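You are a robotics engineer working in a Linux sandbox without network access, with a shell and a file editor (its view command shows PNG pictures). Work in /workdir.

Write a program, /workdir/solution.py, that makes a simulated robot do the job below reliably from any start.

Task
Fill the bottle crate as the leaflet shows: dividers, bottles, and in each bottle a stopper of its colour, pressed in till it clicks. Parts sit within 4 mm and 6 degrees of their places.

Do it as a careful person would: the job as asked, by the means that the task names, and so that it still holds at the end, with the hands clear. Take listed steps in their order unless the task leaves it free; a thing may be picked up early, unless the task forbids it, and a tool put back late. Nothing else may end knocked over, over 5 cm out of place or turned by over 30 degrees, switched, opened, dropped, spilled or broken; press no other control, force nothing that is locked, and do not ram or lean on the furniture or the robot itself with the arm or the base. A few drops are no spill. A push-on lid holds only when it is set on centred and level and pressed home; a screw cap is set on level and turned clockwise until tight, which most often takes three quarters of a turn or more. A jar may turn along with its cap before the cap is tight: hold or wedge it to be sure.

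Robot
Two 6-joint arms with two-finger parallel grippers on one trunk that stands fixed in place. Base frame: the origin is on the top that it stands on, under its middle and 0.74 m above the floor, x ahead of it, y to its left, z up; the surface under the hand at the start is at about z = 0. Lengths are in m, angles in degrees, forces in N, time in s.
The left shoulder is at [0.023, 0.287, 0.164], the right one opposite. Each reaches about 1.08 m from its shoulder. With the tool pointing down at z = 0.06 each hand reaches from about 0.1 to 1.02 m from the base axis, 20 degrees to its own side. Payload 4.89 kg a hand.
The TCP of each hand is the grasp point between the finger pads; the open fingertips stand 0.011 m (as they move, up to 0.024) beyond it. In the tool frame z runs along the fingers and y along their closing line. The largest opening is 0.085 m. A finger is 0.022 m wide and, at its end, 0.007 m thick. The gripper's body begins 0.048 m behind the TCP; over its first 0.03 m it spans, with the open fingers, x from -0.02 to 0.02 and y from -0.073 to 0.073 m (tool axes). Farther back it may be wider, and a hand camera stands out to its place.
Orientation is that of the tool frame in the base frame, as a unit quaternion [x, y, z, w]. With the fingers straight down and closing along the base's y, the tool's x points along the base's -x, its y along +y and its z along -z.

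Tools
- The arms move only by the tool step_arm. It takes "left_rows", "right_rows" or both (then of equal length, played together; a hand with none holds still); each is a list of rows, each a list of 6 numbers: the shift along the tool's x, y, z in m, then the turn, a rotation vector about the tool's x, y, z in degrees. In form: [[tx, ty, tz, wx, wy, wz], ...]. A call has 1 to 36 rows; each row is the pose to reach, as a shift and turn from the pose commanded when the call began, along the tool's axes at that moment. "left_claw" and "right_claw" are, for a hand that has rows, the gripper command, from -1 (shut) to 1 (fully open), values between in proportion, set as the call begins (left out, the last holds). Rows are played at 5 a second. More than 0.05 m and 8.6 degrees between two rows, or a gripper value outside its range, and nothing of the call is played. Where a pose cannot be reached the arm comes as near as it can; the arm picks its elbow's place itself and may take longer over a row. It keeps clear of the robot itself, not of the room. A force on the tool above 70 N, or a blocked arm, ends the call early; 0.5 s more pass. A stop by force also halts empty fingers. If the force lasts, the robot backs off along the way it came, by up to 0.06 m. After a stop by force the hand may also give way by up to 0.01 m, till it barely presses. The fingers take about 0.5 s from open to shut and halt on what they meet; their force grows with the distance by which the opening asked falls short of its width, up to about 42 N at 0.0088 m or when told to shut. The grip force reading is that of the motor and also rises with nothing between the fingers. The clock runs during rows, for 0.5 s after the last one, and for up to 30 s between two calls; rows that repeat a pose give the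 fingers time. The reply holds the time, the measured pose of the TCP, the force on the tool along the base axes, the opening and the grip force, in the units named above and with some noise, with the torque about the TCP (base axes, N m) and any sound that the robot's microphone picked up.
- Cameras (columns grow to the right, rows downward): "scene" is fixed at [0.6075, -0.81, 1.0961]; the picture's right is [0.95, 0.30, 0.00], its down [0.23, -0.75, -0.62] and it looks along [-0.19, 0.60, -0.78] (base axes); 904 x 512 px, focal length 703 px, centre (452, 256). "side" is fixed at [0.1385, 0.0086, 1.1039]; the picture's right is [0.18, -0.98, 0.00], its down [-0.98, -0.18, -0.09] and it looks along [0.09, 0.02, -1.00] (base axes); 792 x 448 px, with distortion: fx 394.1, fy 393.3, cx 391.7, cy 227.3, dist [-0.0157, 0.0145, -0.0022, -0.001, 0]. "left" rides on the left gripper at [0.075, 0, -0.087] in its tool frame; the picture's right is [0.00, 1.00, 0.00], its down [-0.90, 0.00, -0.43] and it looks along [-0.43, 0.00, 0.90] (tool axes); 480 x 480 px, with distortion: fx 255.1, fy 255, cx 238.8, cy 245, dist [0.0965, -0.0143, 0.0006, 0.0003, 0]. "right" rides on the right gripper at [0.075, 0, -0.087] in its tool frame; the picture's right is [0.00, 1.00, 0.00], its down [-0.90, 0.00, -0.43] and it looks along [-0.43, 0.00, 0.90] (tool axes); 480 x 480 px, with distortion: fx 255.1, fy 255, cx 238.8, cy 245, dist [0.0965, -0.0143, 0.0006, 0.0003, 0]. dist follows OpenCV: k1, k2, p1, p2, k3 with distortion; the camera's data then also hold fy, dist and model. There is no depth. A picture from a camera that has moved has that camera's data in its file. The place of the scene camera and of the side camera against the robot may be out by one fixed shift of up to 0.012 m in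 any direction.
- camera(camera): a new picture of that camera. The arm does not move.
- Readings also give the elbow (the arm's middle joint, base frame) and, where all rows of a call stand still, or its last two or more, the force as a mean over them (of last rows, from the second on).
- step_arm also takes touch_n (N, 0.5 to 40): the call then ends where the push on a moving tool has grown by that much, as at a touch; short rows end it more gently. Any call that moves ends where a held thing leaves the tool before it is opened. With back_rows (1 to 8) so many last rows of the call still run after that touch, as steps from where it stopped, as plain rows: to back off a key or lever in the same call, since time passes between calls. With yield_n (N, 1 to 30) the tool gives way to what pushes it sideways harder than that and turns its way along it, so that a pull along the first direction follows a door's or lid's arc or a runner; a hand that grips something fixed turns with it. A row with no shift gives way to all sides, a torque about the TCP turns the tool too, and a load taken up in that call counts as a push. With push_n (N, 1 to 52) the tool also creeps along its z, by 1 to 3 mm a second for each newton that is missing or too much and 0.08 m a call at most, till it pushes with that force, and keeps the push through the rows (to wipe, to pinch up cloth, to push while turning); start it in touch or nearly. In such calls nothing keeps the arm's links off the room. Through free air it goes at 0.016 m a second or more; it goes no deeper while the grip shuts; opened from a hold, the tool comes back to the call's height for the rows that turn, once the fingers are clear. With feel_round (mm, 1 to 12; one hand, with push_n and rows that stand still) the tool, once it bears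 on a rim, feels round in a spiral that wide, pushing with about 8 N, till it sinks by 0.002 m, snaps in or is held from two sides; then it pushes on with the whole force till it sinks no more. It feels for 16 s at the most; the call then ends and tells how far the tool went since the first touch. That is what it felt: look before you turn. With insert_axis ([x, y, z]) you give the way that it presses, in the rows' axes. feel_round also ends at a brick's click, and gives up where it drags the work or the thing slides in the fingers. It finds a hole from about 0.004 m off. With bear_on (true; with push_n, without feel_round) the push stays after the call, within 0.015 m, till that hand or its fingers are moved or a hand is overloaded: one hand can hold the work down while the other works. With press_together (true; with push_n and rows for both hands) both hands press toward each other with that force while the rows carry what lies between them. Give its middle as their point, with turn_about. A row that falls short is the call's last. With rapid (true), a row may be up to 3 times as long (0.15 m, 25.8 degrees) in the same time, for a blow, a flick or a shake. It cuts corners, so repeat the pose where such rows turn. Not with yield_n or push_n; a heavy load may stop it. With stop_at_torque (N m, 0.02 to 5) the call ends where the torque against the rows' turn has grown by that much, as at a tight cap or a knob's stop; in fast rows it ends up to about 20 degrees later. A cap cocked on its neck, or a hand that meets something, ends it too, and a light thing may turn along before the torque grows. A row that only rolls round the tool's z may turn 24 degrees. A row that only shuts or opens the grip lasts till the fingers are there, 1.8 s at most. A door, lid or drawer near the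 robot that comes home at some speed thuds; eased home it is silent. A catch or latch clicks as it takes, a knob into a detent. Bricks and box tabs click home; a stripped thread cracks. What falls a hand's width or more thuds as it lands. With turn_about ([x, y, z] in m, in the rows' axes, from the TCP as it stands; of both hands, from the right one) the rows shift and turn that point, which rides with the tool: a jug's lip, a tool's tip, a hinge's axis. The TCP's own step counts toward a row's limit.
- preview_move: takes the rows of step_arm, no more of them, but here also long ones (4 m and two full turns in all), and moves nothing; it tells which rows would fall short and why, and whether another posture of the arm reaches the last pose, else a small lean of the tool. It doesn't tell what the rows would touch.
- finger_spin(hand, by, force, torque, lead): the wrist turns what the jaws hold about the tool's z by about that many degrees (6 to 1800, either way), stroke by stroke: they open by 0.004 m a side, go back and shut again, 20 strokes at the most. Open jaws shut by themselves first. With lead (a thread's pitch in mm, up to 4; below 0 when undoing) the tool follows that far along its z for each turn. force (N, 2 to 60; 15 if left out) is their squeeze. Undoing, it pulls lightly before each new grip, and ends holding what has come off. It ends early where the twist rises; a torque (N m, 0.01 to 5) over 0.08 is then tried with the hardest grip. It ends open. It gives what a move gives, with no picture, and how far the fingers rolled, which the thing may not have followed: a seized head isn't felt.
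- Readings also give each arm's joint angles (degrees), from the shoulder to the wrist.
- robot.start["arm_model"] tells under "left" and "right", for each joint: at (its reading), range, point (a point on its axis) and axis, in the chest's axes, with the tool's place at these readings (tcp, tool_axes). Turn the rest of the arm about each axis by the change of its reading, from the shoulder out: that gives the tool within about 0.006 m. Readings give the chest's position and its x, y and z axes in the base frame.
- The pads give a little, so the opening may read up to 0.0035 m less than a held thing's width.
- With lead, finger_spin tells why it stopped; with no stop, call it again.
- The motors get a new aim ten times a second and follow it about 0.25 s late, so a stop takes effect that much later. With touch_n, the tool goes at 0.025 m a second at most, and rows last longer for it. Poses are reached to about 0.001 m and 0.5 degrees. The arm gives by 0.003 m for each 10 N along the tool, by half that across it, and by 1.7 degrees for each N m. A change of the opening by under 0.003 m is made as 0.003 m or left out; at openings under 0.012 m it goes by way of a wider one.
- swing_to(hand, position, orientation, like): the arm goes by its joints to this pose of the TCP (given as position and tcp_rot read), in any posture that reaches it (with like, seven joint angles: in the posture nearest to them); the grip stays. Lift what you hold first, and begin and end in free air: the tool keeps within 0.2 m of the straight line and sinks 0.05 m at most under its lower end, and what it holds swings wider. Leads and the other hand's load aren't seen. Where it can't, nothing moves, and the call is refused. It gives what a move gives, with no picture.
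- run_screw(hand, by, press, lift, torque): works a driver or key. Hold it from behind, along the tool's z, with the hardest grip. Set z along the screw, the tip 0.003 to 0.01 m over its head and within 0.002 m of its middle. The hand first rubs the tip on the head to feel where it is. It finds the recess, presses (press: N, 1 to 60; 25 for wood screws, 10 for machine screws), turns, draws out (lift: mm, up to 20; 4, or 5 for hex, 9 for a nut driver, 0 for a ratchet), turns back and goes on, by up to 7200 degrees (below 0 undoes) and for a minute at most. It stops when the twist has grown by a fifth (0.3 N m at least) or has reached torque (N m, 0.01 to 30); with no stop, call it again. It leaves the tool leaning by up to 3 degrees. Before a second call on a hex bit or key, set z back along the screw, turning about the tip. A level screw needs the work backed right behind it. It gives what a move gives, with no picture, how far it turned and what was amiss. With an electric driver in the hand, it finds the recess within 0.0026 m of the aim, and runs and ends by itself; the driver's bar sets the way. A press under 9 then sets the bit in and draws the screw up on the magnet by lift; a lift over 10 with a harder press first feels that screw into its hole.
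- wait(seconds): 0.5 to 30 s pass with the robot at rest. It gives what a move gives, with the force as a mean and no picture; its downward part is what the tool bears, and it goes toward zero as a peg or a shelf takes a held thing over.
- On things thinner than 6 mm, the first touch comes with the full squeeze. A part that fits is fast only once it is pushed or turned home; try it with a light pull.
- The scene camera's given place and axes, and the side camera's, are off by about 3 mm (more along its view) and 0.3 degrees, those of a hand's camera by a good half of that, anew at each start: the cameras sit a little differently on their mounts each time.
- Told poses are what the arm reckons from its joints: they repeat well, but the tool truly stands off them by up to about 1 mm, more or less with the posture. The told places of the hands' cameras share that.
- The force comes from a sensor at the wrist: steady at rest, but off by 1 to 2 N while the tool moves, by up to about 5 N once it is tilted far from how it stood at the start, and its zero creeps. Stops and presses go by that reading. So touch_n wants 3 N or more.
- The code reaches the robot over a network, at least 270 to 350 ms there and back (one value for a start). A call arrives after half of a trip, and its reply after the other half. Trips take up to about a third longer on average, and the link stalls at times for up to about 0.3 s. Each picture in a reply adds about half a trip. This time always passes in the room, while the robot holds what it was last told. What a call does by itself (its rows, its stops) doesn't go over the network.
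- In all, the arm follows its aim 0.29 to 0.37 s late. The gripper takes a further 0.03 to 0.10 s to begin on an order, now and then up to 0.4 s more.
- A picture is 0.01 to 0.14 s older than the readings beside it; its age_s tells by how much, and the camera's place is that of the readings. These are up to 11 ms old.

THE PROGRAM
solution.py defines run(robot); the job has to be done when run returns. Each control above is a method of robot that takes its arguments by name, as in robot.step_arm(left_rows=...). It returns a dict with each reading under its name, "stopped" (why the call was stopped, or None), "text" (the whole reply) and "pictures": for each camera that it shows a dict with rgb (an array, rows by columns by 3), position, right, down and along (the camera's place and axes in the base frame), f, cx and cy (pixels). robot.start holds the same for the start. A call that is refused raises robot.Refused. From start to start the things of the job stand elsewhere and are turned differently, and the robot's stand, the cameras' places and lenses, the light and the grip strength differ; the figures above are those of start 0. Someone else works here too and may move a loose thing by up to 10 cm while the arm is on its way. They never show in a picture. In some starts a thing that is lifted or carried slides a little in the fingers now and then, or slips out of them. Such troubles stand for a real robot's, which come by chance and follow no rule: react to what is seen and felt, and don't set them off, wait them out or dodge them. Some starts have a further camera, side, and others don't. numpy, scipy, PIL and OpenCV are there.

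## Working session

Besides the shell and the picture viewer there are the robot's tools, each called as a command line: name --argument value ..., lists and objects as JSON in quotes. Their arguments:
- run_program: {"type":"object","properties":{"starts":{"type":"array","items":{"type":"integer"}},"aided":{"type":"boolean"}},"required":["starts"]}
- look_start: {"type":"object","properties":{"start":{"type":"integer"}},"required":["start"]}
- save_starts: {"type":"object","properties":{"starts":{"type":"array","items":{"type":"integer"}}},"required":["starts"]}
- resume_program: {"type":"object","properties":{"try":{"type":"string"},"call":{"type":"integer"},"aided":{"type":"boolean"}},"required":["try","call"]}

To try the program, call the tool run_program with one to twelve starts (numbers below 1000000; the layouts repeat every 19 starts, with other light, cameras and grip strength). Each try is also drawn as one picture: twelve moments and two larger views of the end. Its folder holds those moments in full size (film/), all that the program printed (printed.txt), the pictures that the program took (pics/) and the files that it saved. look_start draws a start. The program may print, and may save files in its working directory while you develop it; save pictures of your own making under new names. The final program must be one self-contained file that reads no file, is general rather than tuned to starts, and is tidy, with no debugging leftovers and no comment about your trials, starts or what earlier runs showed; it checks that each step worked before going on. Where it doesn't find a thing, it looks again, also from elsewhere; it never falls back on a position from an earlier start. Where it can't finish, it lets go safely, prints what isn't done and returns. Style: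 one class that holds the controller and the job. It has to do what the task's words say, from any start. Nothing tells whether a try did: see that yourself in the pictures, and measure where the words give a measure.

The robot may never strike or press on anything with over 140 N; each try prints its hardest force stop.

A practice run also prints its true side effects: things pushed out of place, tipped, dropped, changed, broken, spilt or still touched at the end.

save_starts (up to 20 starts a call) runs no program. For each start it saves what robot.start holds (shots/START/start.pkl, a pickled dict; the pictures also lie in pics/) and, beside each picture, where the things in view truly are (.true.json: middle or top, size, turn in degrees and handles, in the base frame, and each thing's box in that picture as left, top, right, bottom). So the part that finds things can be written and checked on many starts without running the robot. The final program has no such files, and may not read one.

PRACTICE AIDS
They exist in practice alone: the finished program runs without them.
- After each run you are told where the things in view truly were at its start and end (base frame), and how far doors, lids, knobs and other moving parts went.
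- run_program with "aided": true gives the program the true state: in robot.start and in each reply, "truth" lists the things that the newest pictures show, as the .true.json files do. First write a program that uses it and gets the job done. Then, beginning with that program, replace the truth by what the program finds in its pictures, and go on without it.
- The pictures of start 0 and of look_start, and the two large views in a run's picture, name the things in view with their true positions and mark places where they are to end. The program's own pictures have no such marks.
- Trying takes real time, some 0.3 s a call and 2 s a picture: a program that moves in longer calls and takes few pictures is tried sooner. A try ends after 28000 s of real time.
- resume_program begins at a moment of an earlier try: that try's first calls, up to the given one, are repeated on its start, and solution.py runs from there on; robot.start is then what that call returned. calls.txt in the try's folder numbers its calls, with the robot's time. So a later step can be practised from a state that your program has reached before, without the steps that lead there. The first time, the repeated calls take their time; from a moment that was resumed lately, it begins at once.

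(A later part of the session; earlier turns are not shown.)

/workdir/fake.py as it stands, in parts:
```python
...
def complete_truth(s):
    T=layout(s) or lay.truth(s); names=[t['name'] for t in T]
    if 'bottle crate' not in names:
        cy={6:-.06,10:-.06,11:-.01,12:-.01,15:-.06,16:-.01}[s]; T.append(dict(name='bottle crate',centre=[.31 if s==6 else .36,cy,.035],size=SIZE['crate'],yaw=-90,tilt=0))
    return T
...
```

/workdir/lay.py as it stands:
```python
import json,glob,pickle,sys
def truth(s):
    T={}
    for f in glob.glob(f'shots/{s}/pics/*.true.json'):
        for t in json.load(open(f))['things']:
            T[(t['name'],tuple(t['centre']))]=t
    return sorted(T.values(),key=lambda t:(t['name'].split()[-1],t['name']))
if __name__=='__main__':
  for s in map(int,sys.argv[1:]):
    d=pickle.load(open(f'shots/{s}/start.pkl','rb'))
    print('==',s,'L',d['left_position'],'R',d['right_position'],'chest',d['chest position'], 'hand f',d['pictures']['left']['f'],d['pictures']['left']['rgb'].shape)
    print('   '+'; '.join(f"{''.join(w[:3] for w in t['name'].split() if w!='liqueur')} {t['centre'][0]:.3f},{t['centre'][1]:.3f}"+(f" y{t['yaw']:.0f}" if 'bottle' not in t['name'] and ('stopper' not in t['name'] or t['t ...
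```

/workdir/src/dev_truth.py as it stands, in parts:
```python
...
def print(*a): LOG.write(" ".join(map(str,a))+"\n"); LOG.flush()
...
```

```bash
cd /workdir && for s in 2 4 14; do grep -B3 -A22 CRASH v/fake$s.txt | grep -v "^    [a-z~ ]" | cut -c1-160; done; tail -22 v/fake0.txt | cut -c1-160; python3 - <<'E'
import fake
for s in (0,12,13,15,10):
    print(s,[(t['name'].replace(' liqueur','').replace('slotted ',''),t['centre'][:2],t['yaw'] if 'div' in t['name'] else '') for t in fake.complete_truth(s)])
E
```

```text
    #15 picture 4 right
    #17 t22.8 r n18 {'right_claw': 1.0} [0.46, 0.0, 0.37] e [0.0, -0.0, 0.0, -0.0, -0.0, 0.0] F [0.0, 0.0, 0.0] w 0.085 
    #18 picture 5 right
CRASH Traceback (most recent call last):
  File "/workdir/solution.py", line 1642, in drive
  File "/workdir/solution.py", line 1593, in run
  File "/workdir/solution.py", line 1258, in survey
  File "/workdir/solution.py", line 1231, in explore
  File "/workdir/solution.py", line 568, in go_to_best
  File "/workdir/solution.py", line 495, in follow
  File "/workdir/solution.py", line 429, in play
  File "/workdir/solution.py", line 1608, in step_arm
  File "/workdir/fake.py", line 29, in step_arm
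    #186 t335.8 r n3 {} [0.341, 0.002, 0.2378] e [-0.0, -0.0, -0.0, 0.0, 0.0, 0.0] F [0.0, 0.0, 0.0] w 0.0 
STEP stopper cream [-0.062, -0.031] cpu 6
  pick
CRASH Traceback (most recent call last):
  File "/workdir/solution.py", line 1642, in drive
  File "/workdir/solution.py", line 1594, in run
  File "/workdir/solution.py", line 1635, in complete
  File "/workdir/solution.py", line 1572, in complete
  File "/workdir/solution.py", line 1557, in advance
  File "/workdir/solution.py", line 1453, in fetch
  File "/workdir/solution.py", line 1636, in pick
  File "/workdir/solution.py", line 1339, in pick
    #290 t530.0 r n3 {'right_claw': -1.0} [0.718, -0.2345, 0.0368] e [-0.0, -0.0, 0.0, 0.0, 0.0, -0.0] F [0.0, 0.0, 0.0] w 0.03 
    #291 t531.6 r n3 {} [0.718, -0.2345, 0.0618] e [-0.0, -0.0, 0.0, 0.0, 0.0, -0.0] F [0.0, 0.0, 0.0] w 0.03 
  insert
CRASH Traceback (most recent call last):
  File "/workdir/solution.py", line 1642, in drive
  File "/workdir/solution.py", line 1594, in run
  File "/workdir/solution.py", line 1635, in complete
  File "/workdir/solution.py", line 1572, in complete
  File "/workdir/solution.py", line 1555, in advance
  File "/workdir/solution.py", line 1637, in insert
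  File "/workdir/solution.py", line 1490, in insert
  File "/workdir/solution.py", line 572, in go_to_best
  pick
    #196 t304.4 r n1 {'right_claw': 0.08} [0.196, 0.394, 0.2131] e [0.0, 0.0, 0.0, -0.0, 0.0, 0.0] F [0.0, 0.0, 0.0] w 0.046 
    #197 picture 44 right
  measure bottle [0.196, 0.394, 0.0] True
  pick
    #199 t306.2 r n1 {'right_claw': 0.08} [0.196, 0.394, 0.2131] e [0.0, 0.0, 0.0, -0.0, 0.0, 0.0] F [0.0, 0.0, 0.0] w 0.046 
    #200 picture 45 right
  measure bottle [0.196, 0.394, 0.0] True
  pick
    #202 t308.0 r n1 {'right_claw': 0.08} [0.196, 0.394, 0.2131] e [0.0, 0.0, 0.0, -0.0, 0.0, 0.0] F [0.0, 0.0, 0.0] w 0.046 
    #203 picture 46 right
  measure bottle [0.196, 0.394, 0.0] True
  pick
    #205 t309.8 r n1 {'right_claw': 0.08} [0.196, 0.394, 0.2131] e [0.0, 0.0, 0.0, -0.0, 0.0, 0.0] F [0.0, 0.0, 0.0] w 0.046 
    #206 picture 47 right
  measure bottle [0.196, 0.394, 0.0] True
    #207 t312.0 r n3 {'right_claw': 0.41} [0.196, 0.394, 0.2131] e [0.0, 0.0, 0.0, -0.0, 0.0, 0.0] F [0.0, 0.0, 0.0] w 0.06 
    #208 t313.2 r n1 {} [0.196, 0.394, 0.2131] e [0.0, 0.0, 0.0, -0.0, 0.0, 0.0] F [0.0, 0.0, 0.0] w 0.06 
    #210 t318.4 r n21 {} [0.3538, 0.0633, 0.5285] e [-0.0, -0.0, 0.0, -0.0, 0.0, 0.0] F [0.0, 0.0, 0.0] w 0.06 
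    #212 t319.6 l n1 {} [0.116, 0.055, 0.5454] e [-0.0, 0.0, 0.0, 0.0, -0.0, 0.0] F [0.0, 0.0, 0.0] w 0.085 
Not done: green bottle, cream stopper, cream stopper, red stopper, red stopper, green stopper, green stopper.
END t 319.6 cpu 10
0 [('divider', [0.569, -0.204], -28.0), ('divider', [0.543, -0.254], -28.0), ('cream bottle', [0.354, 0.149], ''), ('cream bottle', [0.482, 0.242], ''), ('red bottle', [0.185, 0.103], ''), ('red bottle', [0.518, -0.087], ''), ('green bottle', [0.096, 0.117], ''), ('green bottle', [0.196, 0.394], ''), ('cream stopper', [0.161, -0.057], ''), ('cream stopper', [0.157, -0.165], ''), ('red stopper', [0.362, -0.148], ''), ('red stopper', [0.28, -0.414], ''), ('green stopper', [0.434, -0.353], ''), ('green stopper', [0.136, -0.108], ''), ('divider rack', [0.556, -0.229], -28.0), ('leaflet', [0.674, 0.11], ''), ('stopper block', [0.317, -0.297], ''), ('bottle crate', [0.36, -0.01], '')]
12 [('cream bottle', [0.197, 0.047], ''), ('cream bottle', [0.497, 0.161], ''), ('green bottle', [0.385, 0.38], ''), ('green bottle', [0.32, 0.159], ''), ('red bottle', [0.374, 0.245], ''), ('red bottle', [0.524, -0.124], ''), ('divider', [0.505, -0.197], 0.0), ('divider', [0.505, -0.253], 0.0), ('leaflet', [0.668, 0.14], ''), ('divider rack', [0.505, -0.225], 0.0), ('cream stopper', [0.215, -0.035], ''), ('cream stopper', [0.649, -0.242], ''), ('green stopper', [0.225, -0.12], ''), ('green stopper', [0.147, -0.338], ''), ('red stopper', [0.121, -0.158], ''), ('red stopper', [0.551, -0.318], ''), ('bottle crate', [0.36, -0.01], '')]
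13 [('divider', [0.565, -0.182], 8.0), ('divider', [0.573, -0.238], 8.0), ('cream bottle', [0.19, 0.062], ''), ('cream bottle', [0.127, 0.176], ''), ('red bottle', [0.246, 0.343], ''), ('red bottle', [0.497, 0.219], ''), ('green bottle', [0.403, 0.143], ''), ('green bottle', [0.486, 0.428], ''), ('cream stopper', [0.443, -0.418], ''), ('cream stopper', [0.222, -0.07], ''), ('red stopper', [0.474, -0.286], ''), ('red stopper', [0.264, -0.177], ''), ('green stopper', [0.116, -0.127], ''), ('green stopper', [0.393, -0.165], ''), ('leaflet', [0.655, 0.116], ''), ('divider rack', [0.569, -0.21], 8.0), ('bottle crate', [0.36, -0.01], ''), ('stopper block', [0.314, -0.285], '')]
15 [('cream bottle', [0.24, -0.007], ''), ('cream bottle', [0.232, 0.269], ''), ('green bottle', [0.423, 0.046], ''), ('green bottle', [0.192, -0.095], ''), ('red bottle', [0.366, 0.175], ''), ('red bottle', [0.452, 0.21], ''), ('divider', [0.594, -0.219], -11.0), ('divider', [0.584, -0.274], -11.0), ('leaflet', [0.636, 0.071], ''), ('divider rack', [0.589, -0.246], -11.0), ('cream stopper', [0.468, -0.479], ''), ('cream stopper', [0.482, -0.269], ''), ('green stopper', [0.494, -0.077], ''), ('green stopper', [0.163, -0.341], ''), ('red stopper', [0.419, -0.337], ''), ('red stopper', [0.226, -0.209], ''), ('bottle crate', [0.36, -0.06], '')]
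10 [('cream bottle', [0.229, -0.024], ''), ('cream bottle', [0.382, 0.252], ''), ('green bottle', [0.254, 0.332], ''), ('green bottle', [0.337, 0.056], ''), ('red bottle', [0.228, 0.247], ''), ('red bottle', [0.499, 0.069], ''), ('divider', [0.563, -0.244], 13.0), ('divider', [0.576, -0.298], 13.0), ('leaflet', [0.658, 0.058], ''), ('divider rack', [0.57, -0.271], 13.0), ('cream stopper', [0.449, -0.283], ''), ('cream stopper', [0.21, -0.387], ''), ('green stopper', [0.328, -0.531], ''), ('green stopper', [0.229, -0.197], ''), ('red stopper', [0.462, -0.376], ''), ('red stopper', [0.485, -0.053], ''), ('bottle crate', [0.36, -0.06], '')]
```

```bash
cd /workdir && ls && wc -l src/* && cat src/00_head.py src/10_arm.py
```

```text
__pycache__
anaprobe.py
base.py
cam.py
core.py
data.py
fake.py
fk
lay.py
log.txt
mk
mont.py
pics
runs
shots
solution.py
src
start0
t_abs.py
t_cls.py
t_col.py
t_find.py
t_fit.py
t_leaf.py
t_mask.py
t_pad.py
t_pad2.py
t_path.py
t_plot.py
t_prof.py
t_rect.py
t_sh.py
t_side.py
t_st.py
t_tip.py
t_tr.py
t_wall.py
v
   141 src/00_head.py
   433 src/10_arm.py
    97 src/20_view.py
    37 src/25_colour.py
   252 src/30_find.py
   175 src/35_fit.py
   127 src/40_survey.py
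   335 src/50_job.py
     4 src/90_run.py
    57 src/dev_collect.py
    48 src/dev_common.py
    23 src/dev_probe.py
    87 src/dev_truth.py
    39 src/dev_truth_only.py
  1855 total
"""Fills the liqueur crate as its leaflet shows: dividers, bottles, stoppers."""
import functools
import itertools
import re
from types import SimpleNamespace

import cv2
import numpy as np
from scipy import ndimage
from scipy.optimize import least_squares
from scipy.spatial.transform import Rotation


class CrateFiller:
    """Controller and job. Lengths are in m, angles in degrees, poses are 4 x 4 matrices.

    A step that does not work out raises RuntimeError; the job then looks again and retries.
    """

    HANDS = ("left", "right")

    # The arm's links.
    SHOULDER_HEIGHT, UPPER_ARM, FOREARM = 0.164, 0.425, 0.392
    WRIST_SIDE, WRIST_LINK, WRIST_TO_TCP = 0.134, 0.1, 0.242
    FULL_OPENING = 0.085

    # The light side face of a finger's pad in the tool frame, with the fingers fully open.
    PAD_Y, PAD_Z = (0.044, 0.0491), (-0.0268, 0.0069)

    # The parts. Round ones are given as (radius, height) from the foot up.
    CRATE = np.array([0.204, 0.142, 0.07])
    CRATE_FLOOR, CRATE_WALL, CELL_PITCH = 0.008, 0.012, 0.062
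    DIVIDER = np.array([0.127, 0.006, 0.064])
    RACK = np.array([0.1, 0.096, 0.026])
    RACK_FLOOR = 0.012
    BLOCK = np.array([0.17, 0.118, 0.02])
    LEAFLET = np.array([0.42, 0.186, 0.265])
    BOTTLE_BODY = ((0.0238, 0), (0.025, 0.003), (0.025, 0.088), (0.0244, 0.0955), (0.0222, 0.103),
                   (0.0195, 0.109), (0.0153, 0.1142))
    BOTTLE_NECK = ((0.013, 0.117), (0.0147, 0.142), (0.0142, 0.15))
    BOTTLE_MOUTH = ((0.0088, 0.15),)
    STOPPER_HEAD = ((0.015, 0.014), (0.015, 0.0278), (0.0135, 0.03))
    STOPPER_SHANK = ((0.0075, 0), (0.009, 0.002), (0.009, 0.014))
    STOPPER_LYING_TILT, STOPPER_SEAT = 62, 0.136

    # The table's brown as log(g^2 / (r b)) and log(r / b) / 2, before a camera's own cast is known.
    TABLE_TONE = (-0.14, 0.23)
    PALE = {"wood", "cream", "milk", "paper"}

    EDGE_NOISE = 1.0

    # The leaflet's columns from left to right, which is also the order of its steps.
    COLUMNS = ("cream", "red", "green")

    # The things on the table, from the smallest up.
    KINDS = ("stopper", "divider", "bottle", "rack", "block", "crate", "leaflet")

    def __init__(self, robot):
        self.robot = robot
        self.state = robot.start
        model = robot.start["arm_model"]
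        self.foot = {h: np.array(model[h]["point"][0]) * [1, 1, 0] for h in self.HANDS}
        self.mirror = {"left": np.array([1.0, -1, 1]), "right": np.ones(3)}
        self.joint_range = {h: np.delete(model[h]["range"], 2, axis=0).T for h in self.HANDS}
        self.aim = {h: self.measured(h) for h in self.HANDS}
        self.told_mount = {h: np.linalg.solve(self.aim[h], self.lens_pose(robot.start["pictures"][h]))
                           for h in self.HANDS}
        self.mount = dict(self.told_mount)
        self.rays = {h: self.rays_of(robot.start["pictures"][h]) for h in self.HANDS}
        self.mount_trust = dict.fromkeys(self.HANDS, 0.7)
        self.held = dict.fromkeys(self.HANDS)
        self.random = np.random.default_rng(0)
        self.things = []
        self.fallen = set()
        self.lost = False
        self.crate_frame = self.pose(yaw=-90)
        self.table_tones = {h: [] for h in self.HANDS}
        self.serial = itertools.count()
        self.clicks = 0
        self.last_pose = None
        self.failed_poses = []
        self.cells = np.stack(np.meshgrid(np.arange(0, 0.85, 0.02), np.arange(-0.8, 0.9, 0.02), [0.02],
                                          indexing="ij"), axis=-1)[:, :, 0]
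        self.unseen = np.ones(self.cells.shape[:2])
        self.table_votes = np.zeros((2, *self.unseen.shape))
        self.table_edges = np.zeros((2, 2))
        self.walls = np.max([self.arm_extent(h) for h in self.HANDS], axis=0) + 0.03

    # ------------------------------------------------------------------ poses

    @staticmethod
    def pose(position=(0, 0, 0), yaw=0.0, pitch=0.0):
        """A frame turned about z by yaw, then about its own y by pitch."""
        frame = np.eye(4)
        frame[:3, :3] = Rotation.from_euler("ZY", [yaw, pitch], degrees=True).as_matrix()
        frame[:3, 3] = position
        return frame

    @classmethod
    def tool_pose(cls, position, yaw=0.0, lean=0.0):
        """The tool pointing down; with lean above 0 its fingers swing to the camera's side."""
        return cls.pose(position, yaw, 180 + lean)

    @classmethod
    def raised(cls, frame, height):
        return cls.pose((0, 0, height)) @ frame

    @classmethod
    def backed_off(cls, frame, distance):
        return frame @ cls.pose((0, 0, -distance))

    @staticmethod
    def apply(frame, points):
        return np.asarray(points, float) @ frame[:3, :3].T + frame[:3, 3]

    @staticmethod
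    def offset(start, end):
        """Shift and rotation vector that lead from one pose to another, in the first one's axes."""
        step = np.linalg.solve(start, end)
        return np.r_[step[:3, 3], Rotation.from_matrix(step[:3, :3]).as_rotvec(degrees=True)]

    @staticmethod
    def displaced(frame, offset):
        step = np.eye(4)
        step[:3, :3] = Rotation.from_rotvec(offset[3:], degrees=True).as_matrix()
        step[:3, 3] = offset[:3]
        return frame @ step

    @classmethod
    def between(cls, start, end, shares):
        offset = cls.offset(start, end)
        return np.array([cls.displaced(start, offset * share) for share in shares])

    @staticmethod
    def yaw_of(frame):
        return np.degrees(np.arctan2(-frame[0, 1], frame[1, 1]))

    @staticmethod
    def tilt_of(frame):
        return np.degrees(np.arccos(np.clip(frame[..., 2, 2], -1, 1)))

    # ------------------------------------------------------------------ kinematics

    def joints_for(self, hand, poses):
        """Joint angles (elbow up) for a stack of tool poses; NaN where out of reach."""
        poses = np.reshape(poses, (-1, 4, 4))
        mirror = self.mirror[hand]
        tool_x, tool_z = poses[:, :3, 0] * mirror, poses[:, :3, 2] * mirror
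        wrist = (poses[:, :3, 3] - self.foot[hand]) * mirror - self.WRIST_TO_TCP * tool_z
        with np.errstate(invalid="ignore"):
            pan = (np.arctan2(wrist[:, 1], wrist[:, 0])
                   - np.arcsin(self.WRIST_SIDE / np.hypot(wrist[:, 0], wrist[:, 1])))
            out = np.c_[np.cos(pan), np.sin(pan), 0 * pan]
            side = np.c_[-np.sin(pan), np.cos(pan), 0 * pan]
            link = np.cross(tool_z, side)
            link /= np.linalg.norm(link, axis=1, keepdims=True)
            end = wrist - self.WRIST_LINK * link
            far, high = np.sum(end * out, 1), end[:, 2] - self.SHOULDER_HEIGHT
            upper, fore = self.UPPER_ARM, self.FOREARM
            elbow = np.arccos((far ** 2 + high ** 2 - upper ** 2 - fore ** 2) / (2 * upper * fore))
            lift = np.arctan2(far, high) - np.arctan2(fore * np.sin(elbow),
                                                      upper + fore * np.cos(elbow))
            bend = lift + elbow - np.arctan2(-link[:, 2], np.sum(link * out, 1))
            swing = np.arccos(np.sum(tool_z * side, 1))
            roll = np.arctan2(np.sum(tool_x * np.cross(link, tool_z), 1), -np.sum(tool_x * link, 1))
            joints = np.degrees(np.c_[pan, lift, elbow, bend, swing, roll])
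            low, high = self.joint_range[hand]
            usable = np.all((joints > low + 3) & (joints < high - 3), axis=1)
            usable &= (np.abs(joints[:, 2] - 80) < 68) & (np.abs(joints[:, 4] - 90) < 68)
        joints[~usable] = np.nan
        return joints

    def skeleton(self, hand, joints):
        """Tool poses, and the links as (start, end, radius), for a stack of joint angles."""
        pan, lift, elbow, bend, swing, roll = np.radians(np.reshape(joints, (-1, 6))).T[..., None]
        mirror, up = self.mirror[hand], np.array([0, 0, 1.0])
        out = np.c_[np.cos(pan), np.sin(pan), 0 * pan] * mirror
        side = np.c_[-np.sin(pan), np.cos(pan), 0 * pan] * mirror
        foot = self.foot[hand] + 0 * out
        shoulder = foot + self.SHOULDER_HEIGHT * up
        knee = shoulder + self.UPPER_ARM * (np.sin(lift) * out + np.cos(lift) * up)
        end = knee + self.FOREARM * (np.sin(lift + elbow) * out + np.cos(lift + elbow) * up)
        pitch = lift + elbow - bend
        link = np.cos(pitch) * out - np.sin(pitch) * up
        below = -np.sin(pitch) * out - np.cos(pitch) * up
        tool_z = np.sin(swing) * below + np.cos(swing) * side
        across = np.sin(swing) * side - np.cos(swing) * below
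        tool_x = np.sin(roll) * across - np.cos(roll) * link
        corner = end + self.WRIST_SIDE * side
        wrist = corner + self.WRIST_LINK * link
        poses = np.tile(np.eye(4), (len(out), 1, 1))
        poses[:, :3] = np.stack([tool_x, np.cross(tool_z, tool_x), tool_z,
                                 wrist + self.WRIST_TO_TCP * tool_z], axis=2)
        links = [(foot + 0.03 * up, shoulder, 0.068),
                 (shoulder, shoulder + 0.158 * side, 0.062),
                 (shoulder + 0.138 * side, knee + 0.138 * side, 0.055),
                 (knee + 0.02 * side, knee + 0.15 * side, 0.064),
                 (knee + 0.007 * side, end + 0.007 * side, 0.046),
                 (end - 0.015 * side, corner, 0.047),
                 (corner - 0.02 * link, wrist, 0.047),
                 (wrist - 0.02 * tool_z, wrist + 0.1 * tool_z, 0.045)]
        return poses, links

    def measured(self, hand):
        frame = self.pose(self.state[hand + "_position"])
        frame[:3, :3] = Rotation.from_quat(self.state[hand + "_tcp_rot"]).as_matrix()
        return frame

    def joints(self, hand):
        return np.delete(self.state[hand + "_joint angles"], 2).astype(float)

    def opening(self, hand):
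        return self.state[hand + "_gripper_width"]

    @staticmethod
    def fingertip(opening):
        """How far the fingertips stand beyond the TCP at this opening."""
        return 0.024 - 0.057 * (1 - np.sqrt(1 - ((opening / 2 - 0.005) / 0.057) ** 2))

    # ------------------------------------------------------------------ clearance

    @classmethod
    def gripper_spheres(cls, opening):
        """The gripper with its camera as rows of x, y, z and radius, in the tool frame."""
        tip, half = cls.fingertip(opening), opening / 2
        spheres = [(0, 0, z, 0.04) for z in (-0.105, -0.135)]
        spheres += [(0, y, -0.071, 0.024) for y in (-0.02, 0, 0.02)]
        spheres += [(0.08, y, -0.094, 0.021) for y in (-0.012, 0.012)]
        spheres += [(-0.044, y, z, 0.02) for y in (-0.015, 0.015) for z in (-0.087, -0.108)]
        for s in (-1, 1):
            spheres += [(x, s * (half + r), tip - z, r) for x in (-0.0075, 0, 0.0075)
                        for z, r in ((0.0035, 0.004), (0.011, 0.0048), (0.02, 0.006), (0.03, 0.007))]
            spheres += [(x, s * (half + y), tip - 0.046, 0.012)
                        for x in (-0.008, 0.008) for y in (0.008, 0.021)]
            spheres += [(0, s * (half / 2 + 0.035), tip / 2 - 0.058, 0.02),
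                        (0, s * 0.053, -0.085, 0.02)]
        return np.array(spheres)

    def part_spheres(self, thing):
        """A part as spheres in its own frame."""
        if thing.kind == "bottle":
            return np.array([(0, 0, z, 0.025) for z in (0.025, 0.05, 0.07, 0.09)]
                            + [(x, y, 0.008, 0.008) for x in (-0.012, 0.012) for y in (-0.012, 0.012)]
                            + [(0, 0, 0.137, 0.016)])
        if thing.kind == "stopper":
            return np.array([(0, 0, 0.009, 0.009), (0, 0, 0.02, 0.015)])
        return np.array([(x, 0, z, 0.004) for x in np.linspace(-0.06, 0.06, 7)
                         for z in (0.004, 0.032, 0.06)])

    def solids_of(self, thing):
        """A thing as rounded boxes: (frame, half sizes, radius)."""
        def box(size):
            return [(thing.pose @ self.pose((0, 0, size[2] / 2)), size / 2, 0)]

        def rod(low, high, radius):
            return thing.pose @ self.pose((0, 0, (low + high) / 2)), (0, 0, (high - low) / 2), radius

        if thing.kind == "bottle":
            return [rod(0.015, 0.09, 0.026), rod(0.11, 0.144, 0.016)]
        if thing.kind == "stopper":
            return [rod(0.009, 0.015, 0.009),
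                    (thing.pose @ self.pose((0, 0, 0.022)), (0.005, 0.005, 0), 0.0105)]
        if thing.kind == "leaflet":
            length, depth, height = self.LEAFLET
            slope = self.pose((0, 0, height / 2), 90, -np.degrees(np.arctan2(height, depth)))
            return [(thing.pose @ slope, (np.hypot(depth, height) / 2, length / 2, 0), 0.004),
                    (thing.pose @ self.pose((0, depth / 4, 0.06)), (length / 2, depth / 4, 0.06), 0)]
        return box({"crate": self.CRATE, "divider": self.DIVIDER,
                    "rack": self.RACK, "block": self.BLOCK}[thing.kind])

    def fixed_solids(self):
        """The mast between the two arms: its foot, its plate, its leaning rod and its head."""
        return [(self.pose((0, 0, 0.02)), (0.02, 0.02, 0.03), 0.035),
                (self.pose((-0.02, 0, 0.1)), (0.092, 0.03, 0.017), 0.003),
                (self.pose((-0.107, 0, 0.55), 0, -13.4), (0, 0, 0.47), 0.028),
                (self.pose((-0.13, 0, 0.9)), (0, 0, 0.2), 0.12)]

    def arm_spheres(self, hand, joints, opening, load=None):
        """Spheres that cover the links and those that cover gripper and load, and the links."""
        poses, links = self.skeleton(hand, joints)
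        body = []
        for start, end, radius in links[1:]:
            count = int(np.linalg.norm(end[0] - start[0]) / 0.045) + 2
            centres = np.linspace(start, end, count, axis=1)
            body.append(np.dstack([centres, np.full(centres.shape[:2], radius + 0.002)]))
        local = self.gripper_spheres(opening)
        if load is not None:
            carried = self.part_spheres(load.thing)
            local = np.r_[local, np.c_[self.apply(load.grip, carried[:, :3]), carried[:, 3]]]
        centres = local[:, :3] @ poses[:, :3, :3].transpose(0, 2, 1) + poses[:, None, :3, 3]
        tool = np.dstack([centres, np.broadcast_to(local[:, 3], centres.shape[:2])])
        return np.concatenate(body, axis=1), tool, links

    def arm_extent(self, hand):
        body, tool, _ = self.arm_spheres(hand, self.joints(hand), self.opening(hand))
        spheres = np.r_[body[0], tool[0]]
        return np.max(spheres[:, :2] + spheres[:, 3:], axis=0)

    @staticmethod
    def gap_to_link(spheres, start, end, radius):
        along = (end - start)[:, None]
        rel = spheres[..., :3] - start[:, None]
        share = np.clip(np.sum(rel * along, -1) / np.sum(along ** 2, -1), 0, 1)
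        gaps = np.linalg.norm(rel - share[..., None] * along, axis=-1) - spheres[..., 3]
        return gaps.min(axis=1) - radius

    def room_at(self, points, ignore=()):
        """The distance from each point to the nearest thing."""
        solids = self.fixed_solids()
        for thing in self.things:
            if thing not in ignore:
                solids += self.solids_of(thing)
        return self.gap_to(points, solids)

    @staticmethod
    def gap_to(points, solids):
        room = np.full(points.shape[:-1], np.inf)
        for frame, half, radius in solids:
            outside = np.maximum(np.abs((points - frame[:3, 3]) @ frame[:3, :3]) - half, 0)
            room = np.minimum(room, np.sqrt(np.einsum("...k,...k->...", outside, outside)) - radius)
        return room

    def clearance(self, hand, joints, opening=None, load=None, ignore=(), other=True):
        """The smallest gap to anything, for a stack of joint angles; -1 where out of reach.

        other: True for the other arm as it stands, its joint angles, or None for its foot alone.
        """
        joints = np.reshape(joints, (-1, 6))
        result = np.full(len(joints), -1.0)
        usable = ~np.isnan(joints[:, 0])
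        if not usable.any():
            return result
        opening = self.opening(hand) if opening is None else opening
        body, tool, links = self.arm_spheres(hand, joints[usable], opening, load)
        spheres = np.concatenate([body, tool], axis=1)
        centres, radii = spheres[..., :3], spheres[..., 3]
        gaps = [np.min(self.walls - centres[..., :2] - radii[..., None], axis=(1, 2)),
                np.min(centres[..., 2] - radii, axis=1) + 0.008]
        gaps.append(np.min(self.room_at(centres, (*ignore, load and load.thing)) - radii, axis=1))
        front = np.concatenate([body[:, -8:], tool], axis=1)
        gaps += [self.gap_to_link(front, *link) - 0.02 for link in links[:3]]
        gaps += [self.gap_to_link(tool, *link) - 0.004 for link in links[4:6]]
        second = self.other(hand)
        frames, far_links = self.skeleton(second, self.joints(second) if other is True or other is None
                                          else other)
        tcp, axis = frames[:, :3, 3], frames[:, :3, 2]
        far_links.append((tcp - 0.03 * axis, tcp - 0.09 * axis, 0.1))
        gaps += [self.gap_to_link(spheres, *link) - 0.012
                 for link in far_links[:1 if other is None else None]]
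        result[usable] = np.min(gaps, axis=0)
        return result

    def other(self, hand):
        return self.HANDS[1 - self.HANDS.index(hand)]

    # ------------------------------------------------------------------ paths

    @staticmethod
    def joint_line(start, end, step=2.0):
        span = np.max(np.abs(end - start) * [1, 1, 1, 0.5, 0.5, 0.25])
        return np.linspace(start, end, int(span / step) + 2)

    def find_path(self, hand, start, goal, **scene):
        """Corners of a free path in joint space, or None. A bottle stays upright on it."""
        load = scene.get("load")
        ends = self.clearance(hand, [start, goal], **scene)
        if ends[1] < 0:
            return None
        needs = np.minimum(ends - 0.002, 0.02)

        def free(a, b):
            line = self.joint_line(a, b)
            poses = self.skeleton(hand, line)[0]
            if load is not None and load.thing.kind == "bottle":
                tilts = self.tilt_of(poses @ load.grip)
                if tilts.max() > max(10, tilts[0] + 1, tilts[-1] + 1):
                    return False
            away = np.linalg.norm(poses[:, None, :3, 3] - tips, axis=2)
            wanted = np.minimum(0.02, np.min(needs + 0.1 * np.maximum(away - 0.03, 0), axis=1))
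            return np.all(self.clearance(hand, line, **scene) >= wanted)

        first, last = self.skeleton(hand, [start, goal])[0]
        tips = np.array([first[:3, 3], last[:3, 3]])
        if free(start, goal):
            return [start, goal]
        for height in np.arange(max(tips[:, 2]), 0.5, 0.035):
            a, b = self.joints_for(hand, [self.raised(p, height - p[2, 3]) for p in (first, last)])
            if not np.isnan(a + b).any() and free(a, b) and free(start, a) and free(b, goal):
                return [start, a, b, goal]
        trees = [[[start]], [[goal]]]
        for _ in range(250):
            via = self.random_posture(hand, start, goal)
            if self.clearance(hand, via, **scene)[0] < 0.02:
                continue
            joined = []
            for tree in trees:
                nearest = sorted(tree, key=lambda path: np.abs(path[-1] - via)[:3].sum())[:2]
                branch = next((path for path in [tree[0]] + nearest[:len(tree) - 1]
                               if free(path[-1], via)), None)
                if branch is not None:
                    tree.append(branch + [via])
                    joined.append(branch)
            if len(joined) == 2:
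                return joined[0] + [via] + joined[1][::-1]
        return None

    def random_posture(self, hand, start, goal):
        """A posture near the two given ones, with the wrist set between theirs."""
        share = self.random.uniform()
        near = start if share < 0.25 else goal if share > 0.75 else (start + goal) / 2
        via = near + self.random.normal(size=6) * [20, 15, 20, 0, 0, 40] * self.random.uniform(0.2, 1.3)
        low, high = self.joint_range[hand]
        via = np.clip(via, low + 12, high - 12)
        via[3] += via[1] + via[2] - near[1] - near[2]
        return via

    # ------------------------------------------------------------------ moving

    def play(self, hand, poses, opening=None, **options):
        """Moves the tool through the poses, one a row. Returns why it stopped, or None."""
        stopped = None
        while len(poses) and not stopped:
            rows = np.array([self.offset(self.aim[hand], pose) for pose in poses[:36]])
            count = np.argmax(np.r_[np.linalg.norm(rows[:, 3:], axis=1) > 170, True])
            part, poses = poses[:count], poses[count:]
            call = {hand + "_rows": rows[:count].tolist()}
            if opening is not None:
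                call[hand + "_claw"] = float(np.clip(2 * opening / self.FULL_OPENING - 1, -1, 1))
            self.state = self.robot.step_arm(**call, **options)
            stopped = self.state["stopped"]
            self.clicks += bool(re.search(r"heard:.*(snap|click)", self.state["text"]))
            strayed = np.linalg.norm(self.offset(part[-1], self.measured(hand))[:3]) > 0.0025
            self.aim[hand] = self.measured(hand) if stopped or strayed else part[-1]
        if self.held[hand] and opening is None:
            self.check_hold(hand)
        return stopped

    def check_hold(self, hand):
        load = self.held[hand]
        if self.opening(hand) < load.width * 0.6:
            self.held[hand] = None
            load.thing.pose = self.aim[hand] @ load.grip
            self.forget(load.thing)
            self.fallen.add(load.thing.kind)
            self.lost = True
            raise RuntimeError(f"the {load.thing.kind} slipped out of the fingers")

    def move(self, hand, goal, stride=0.025, **options):
        """A straight move that starts and ends gently."""
        offset = self.offset(self.aim[hand], goal)
        count = int(1.5 * max(np.linalg.norm(offset[:3]) / stride, np.linalg.norm(offset[3:]) / 8)) + 1
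        t = np.arange(1, count + 1) / count
        return self.play(hand, self.between(self.aim[hand], goal, t * t * (3 - 2 * t)), **options)

    def feel(self, hand, goal, stride, touch):
        """A straight move that ends at a touch. Returns the way that is left."""
        count = int(np.linalg.norm(self.offset(self.aim[hand], goal)[:3]) / stride) + 1
        shares = np.arange(1, count + 1) / count
        self.play(hand, self.between(self.aim[hand], goal, shares), touch_n=touch)
        return np.linalg.norm(self.offset(self.aim[hand], goal)[:3])

    def set_fingers(self, hand, opening):
        self.play(hand, [self.aim[hand]] * 3, opening)

    def accepts(self, hand, path):
        """Whether the robot's own check lets the arm go along a path."""
        line = np.concatenate([self.joint_line(a, b) for a, b in zip(path, path[1:])])
        picks = np.unique(np.linspace(0, len(line) - 1, 36).astype(int))
        rows = np.array([self.offset(self.aim[hand], p) for p in self.skeleton(hand, line[picks])[0]])
        for before, turn in zip(rows[:, 3:], rows[1:, 3:]):
            if np.linalg.norm(turn - before) > 180:
                turn -= 360 * self.unit(turn)
        try:
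            return "fall short" not in self.robot.preview_move(**{hand + "_rows": rows.tolist()})["text"]
        except self.robot.Refused:
            return False

    def follow(self, hand, path, opening=None):
        """Plays a path that is given by its corners in joint space."""
        stride = 0.03 if self.held[hand] else 0.045
        poses = []
        for start, end in zip(path, path[1:]):
            fine = self.skeleton(hand, np.linspace(start, end, 121))[0]
            shift = np.linalg.norm(np.diff(fine[:, :3, 3], axis=0), axis=1)
            turn = Rotation.from_matrix(fine[:-1, :3, :3].transpose(0, 2, 1) @ fine[1:, :3, :3])
            rows = np.r_[0, np.cumsum(np.maximum(shift / stride, np.degrees(turn.magnitude()) / 7.5))]
            if rows[-1] > 0.01:
                pace = np.r_[0.35, 0.7, np.ones(max(int(np.ceil(rows[-1] - 2.1)), 0)), 0.7, 0.35]
                shares = np.interp(np.cumsum(pace) / pace.sum(), rows / rows[-1], np.linspace(0, 1, 121))
                poses += list(self.skeleton(hand, start + shares[:, None] * (end - start))[0])
        if not poses:
            poses = [self.aim[hand]] * (opening is not None)
        if not poses:
            return
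        stopped = self.play(hand, poses, opening)
        if stopped or np.linalg.norm(self.measured(hand)[:3, 3] - poses[-1][:3, 3]) > 0.006:
            raise RuntimeError(f"the {hand} arm did not get where it was sent: {stopped}")

    def posture(self, hand):
        """The joint angles of the pose last commanded."""
        joints = self.joints_for(hand, self.aim[hand])[0]
        return self.joints(hand) if np.isnan(joints[0]) else joints

    def rest_postures(self, hand):
        """Postures with the hand high up, those nearest to the present one first."""
        now = self.posture(hand)
        postures = np.array([(pan, lift, elbow, lift + elbow, 90, np.clip(now[5], -150, 150))
                             for pan in range(-150, 121, 15)
                             for lift, elbow in ((0, 85), (-20, 100), (-12, 70), (15, 45), (-38, 105))])
        postures = postures[self.clearance(hand, postures, other=None) > 0.015]
        return postures[np.argsort(np.abs(postures - now)[:, :3] @ [1, 0.5, 0.25])]

    def room_for(self, hand, joints, **scene):
        """A path that takes the other arm clear of these postures, or None."""
        second = self.other(hand)
        alone = np.minimum(self.clearance(hand, joints, other=None, **scene), 0.025)

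        def gaps(posture):
            return self.clearance(hand, joints, other=posture, **scene)

        now = self.posture(second)
        lack = np.max(alone - gaps(now))
        if lack > 0:
            postures = self.rest_postures(second)
            postures = postures[self.clearance(second, postures) > 0.015]
            lacks = np.array([np.max(alone - gaps(posture)) for posture in postures])
            for index in np.argsort(np.ceil(np.maximum(lacks, 0) / 0.005), kind="stable")[:4]:
                if lacks[index] < lack and gaps(postures[index]).min() > 0:
                    path = self.find_path(second, now, postures[index])
                    if path and self.accepts(second, path):
                        return path
        return [now] if gaps(now).min() > 0 else None

    def rate(self, hand, tracks, **scene):
        """The cost of each track, a row of tool poses: lower with more room, infinite if blocked."""
        count, length = tracks.shape[:2]
        joints = self.joints_for(hand, tracks)
        gaps = self.clearance(hand, joints, other=None, **scene).reshape(count, length).min(axis=1)
        costs = (np.abs(joints[::length] - self.posture(hand)) @ [2, 1, 1, 1, 1, 1.5]) / 1000
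        costs += 1.5 * np.clip(1 - gaps / 0.025, 0, 1) ** 2 + (180 - self.tilt_of(tracks[:, -1])) / 60
        for failed_hand, failed in self.failed_poses:
            alike = np.linalg.norm((tracks[:, 0] - failed)[:, :3] * [1, 1, 1, 10], axis=(1, 2)) < 0.5
            costs += alike * (failed_hand == hand)
        return np.where(gaps > 0.003, costs, np.inf)

    def go_to_best(self, options, opening=None, ignore=()):
        """Takes a hand to the start of the cheapest option's track that has a free path.

        The other arm makes room if it has to. Returns that option, or None.
        """
        options = sorted((o for o in options if np.isfinite(o.cost)), key=lambda o: o.cost)
        failures = dict.fromkeys(self.HANDS, 0)
        for option in options:
            hand = option.hand
            if failures[hand] >= 8:
                continue
            failures[hand] += 1
            start, track = self.posture(hand), self.joints_for(hand, option.track)
            scene = dict(opening=opening, load=self.held[hand])
            alone = self.find_path(hand, start, track[0], other=None, **scene)
            if alone is None:
                continue
            way = [self.joint_line(a, b, 8) for a, b in zip(alone, alone[1:])]
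            for needed in (np.concatenate([*way, track]), track):
                room = self.room_for(hand, needed, ignore=ignore, **scene)
                path = room and self.find_path(hand, start, track[0], other=room[-1], **scene)
                if path:
                    self.follow(self.other(hand), room)
                    if not self.accepts(hand, [*path, track[-1]]):
                        break
                    self.last_pose = hand, option.track[0]
                    self.follow(hand, path, opening)
                    return option
        return None
```

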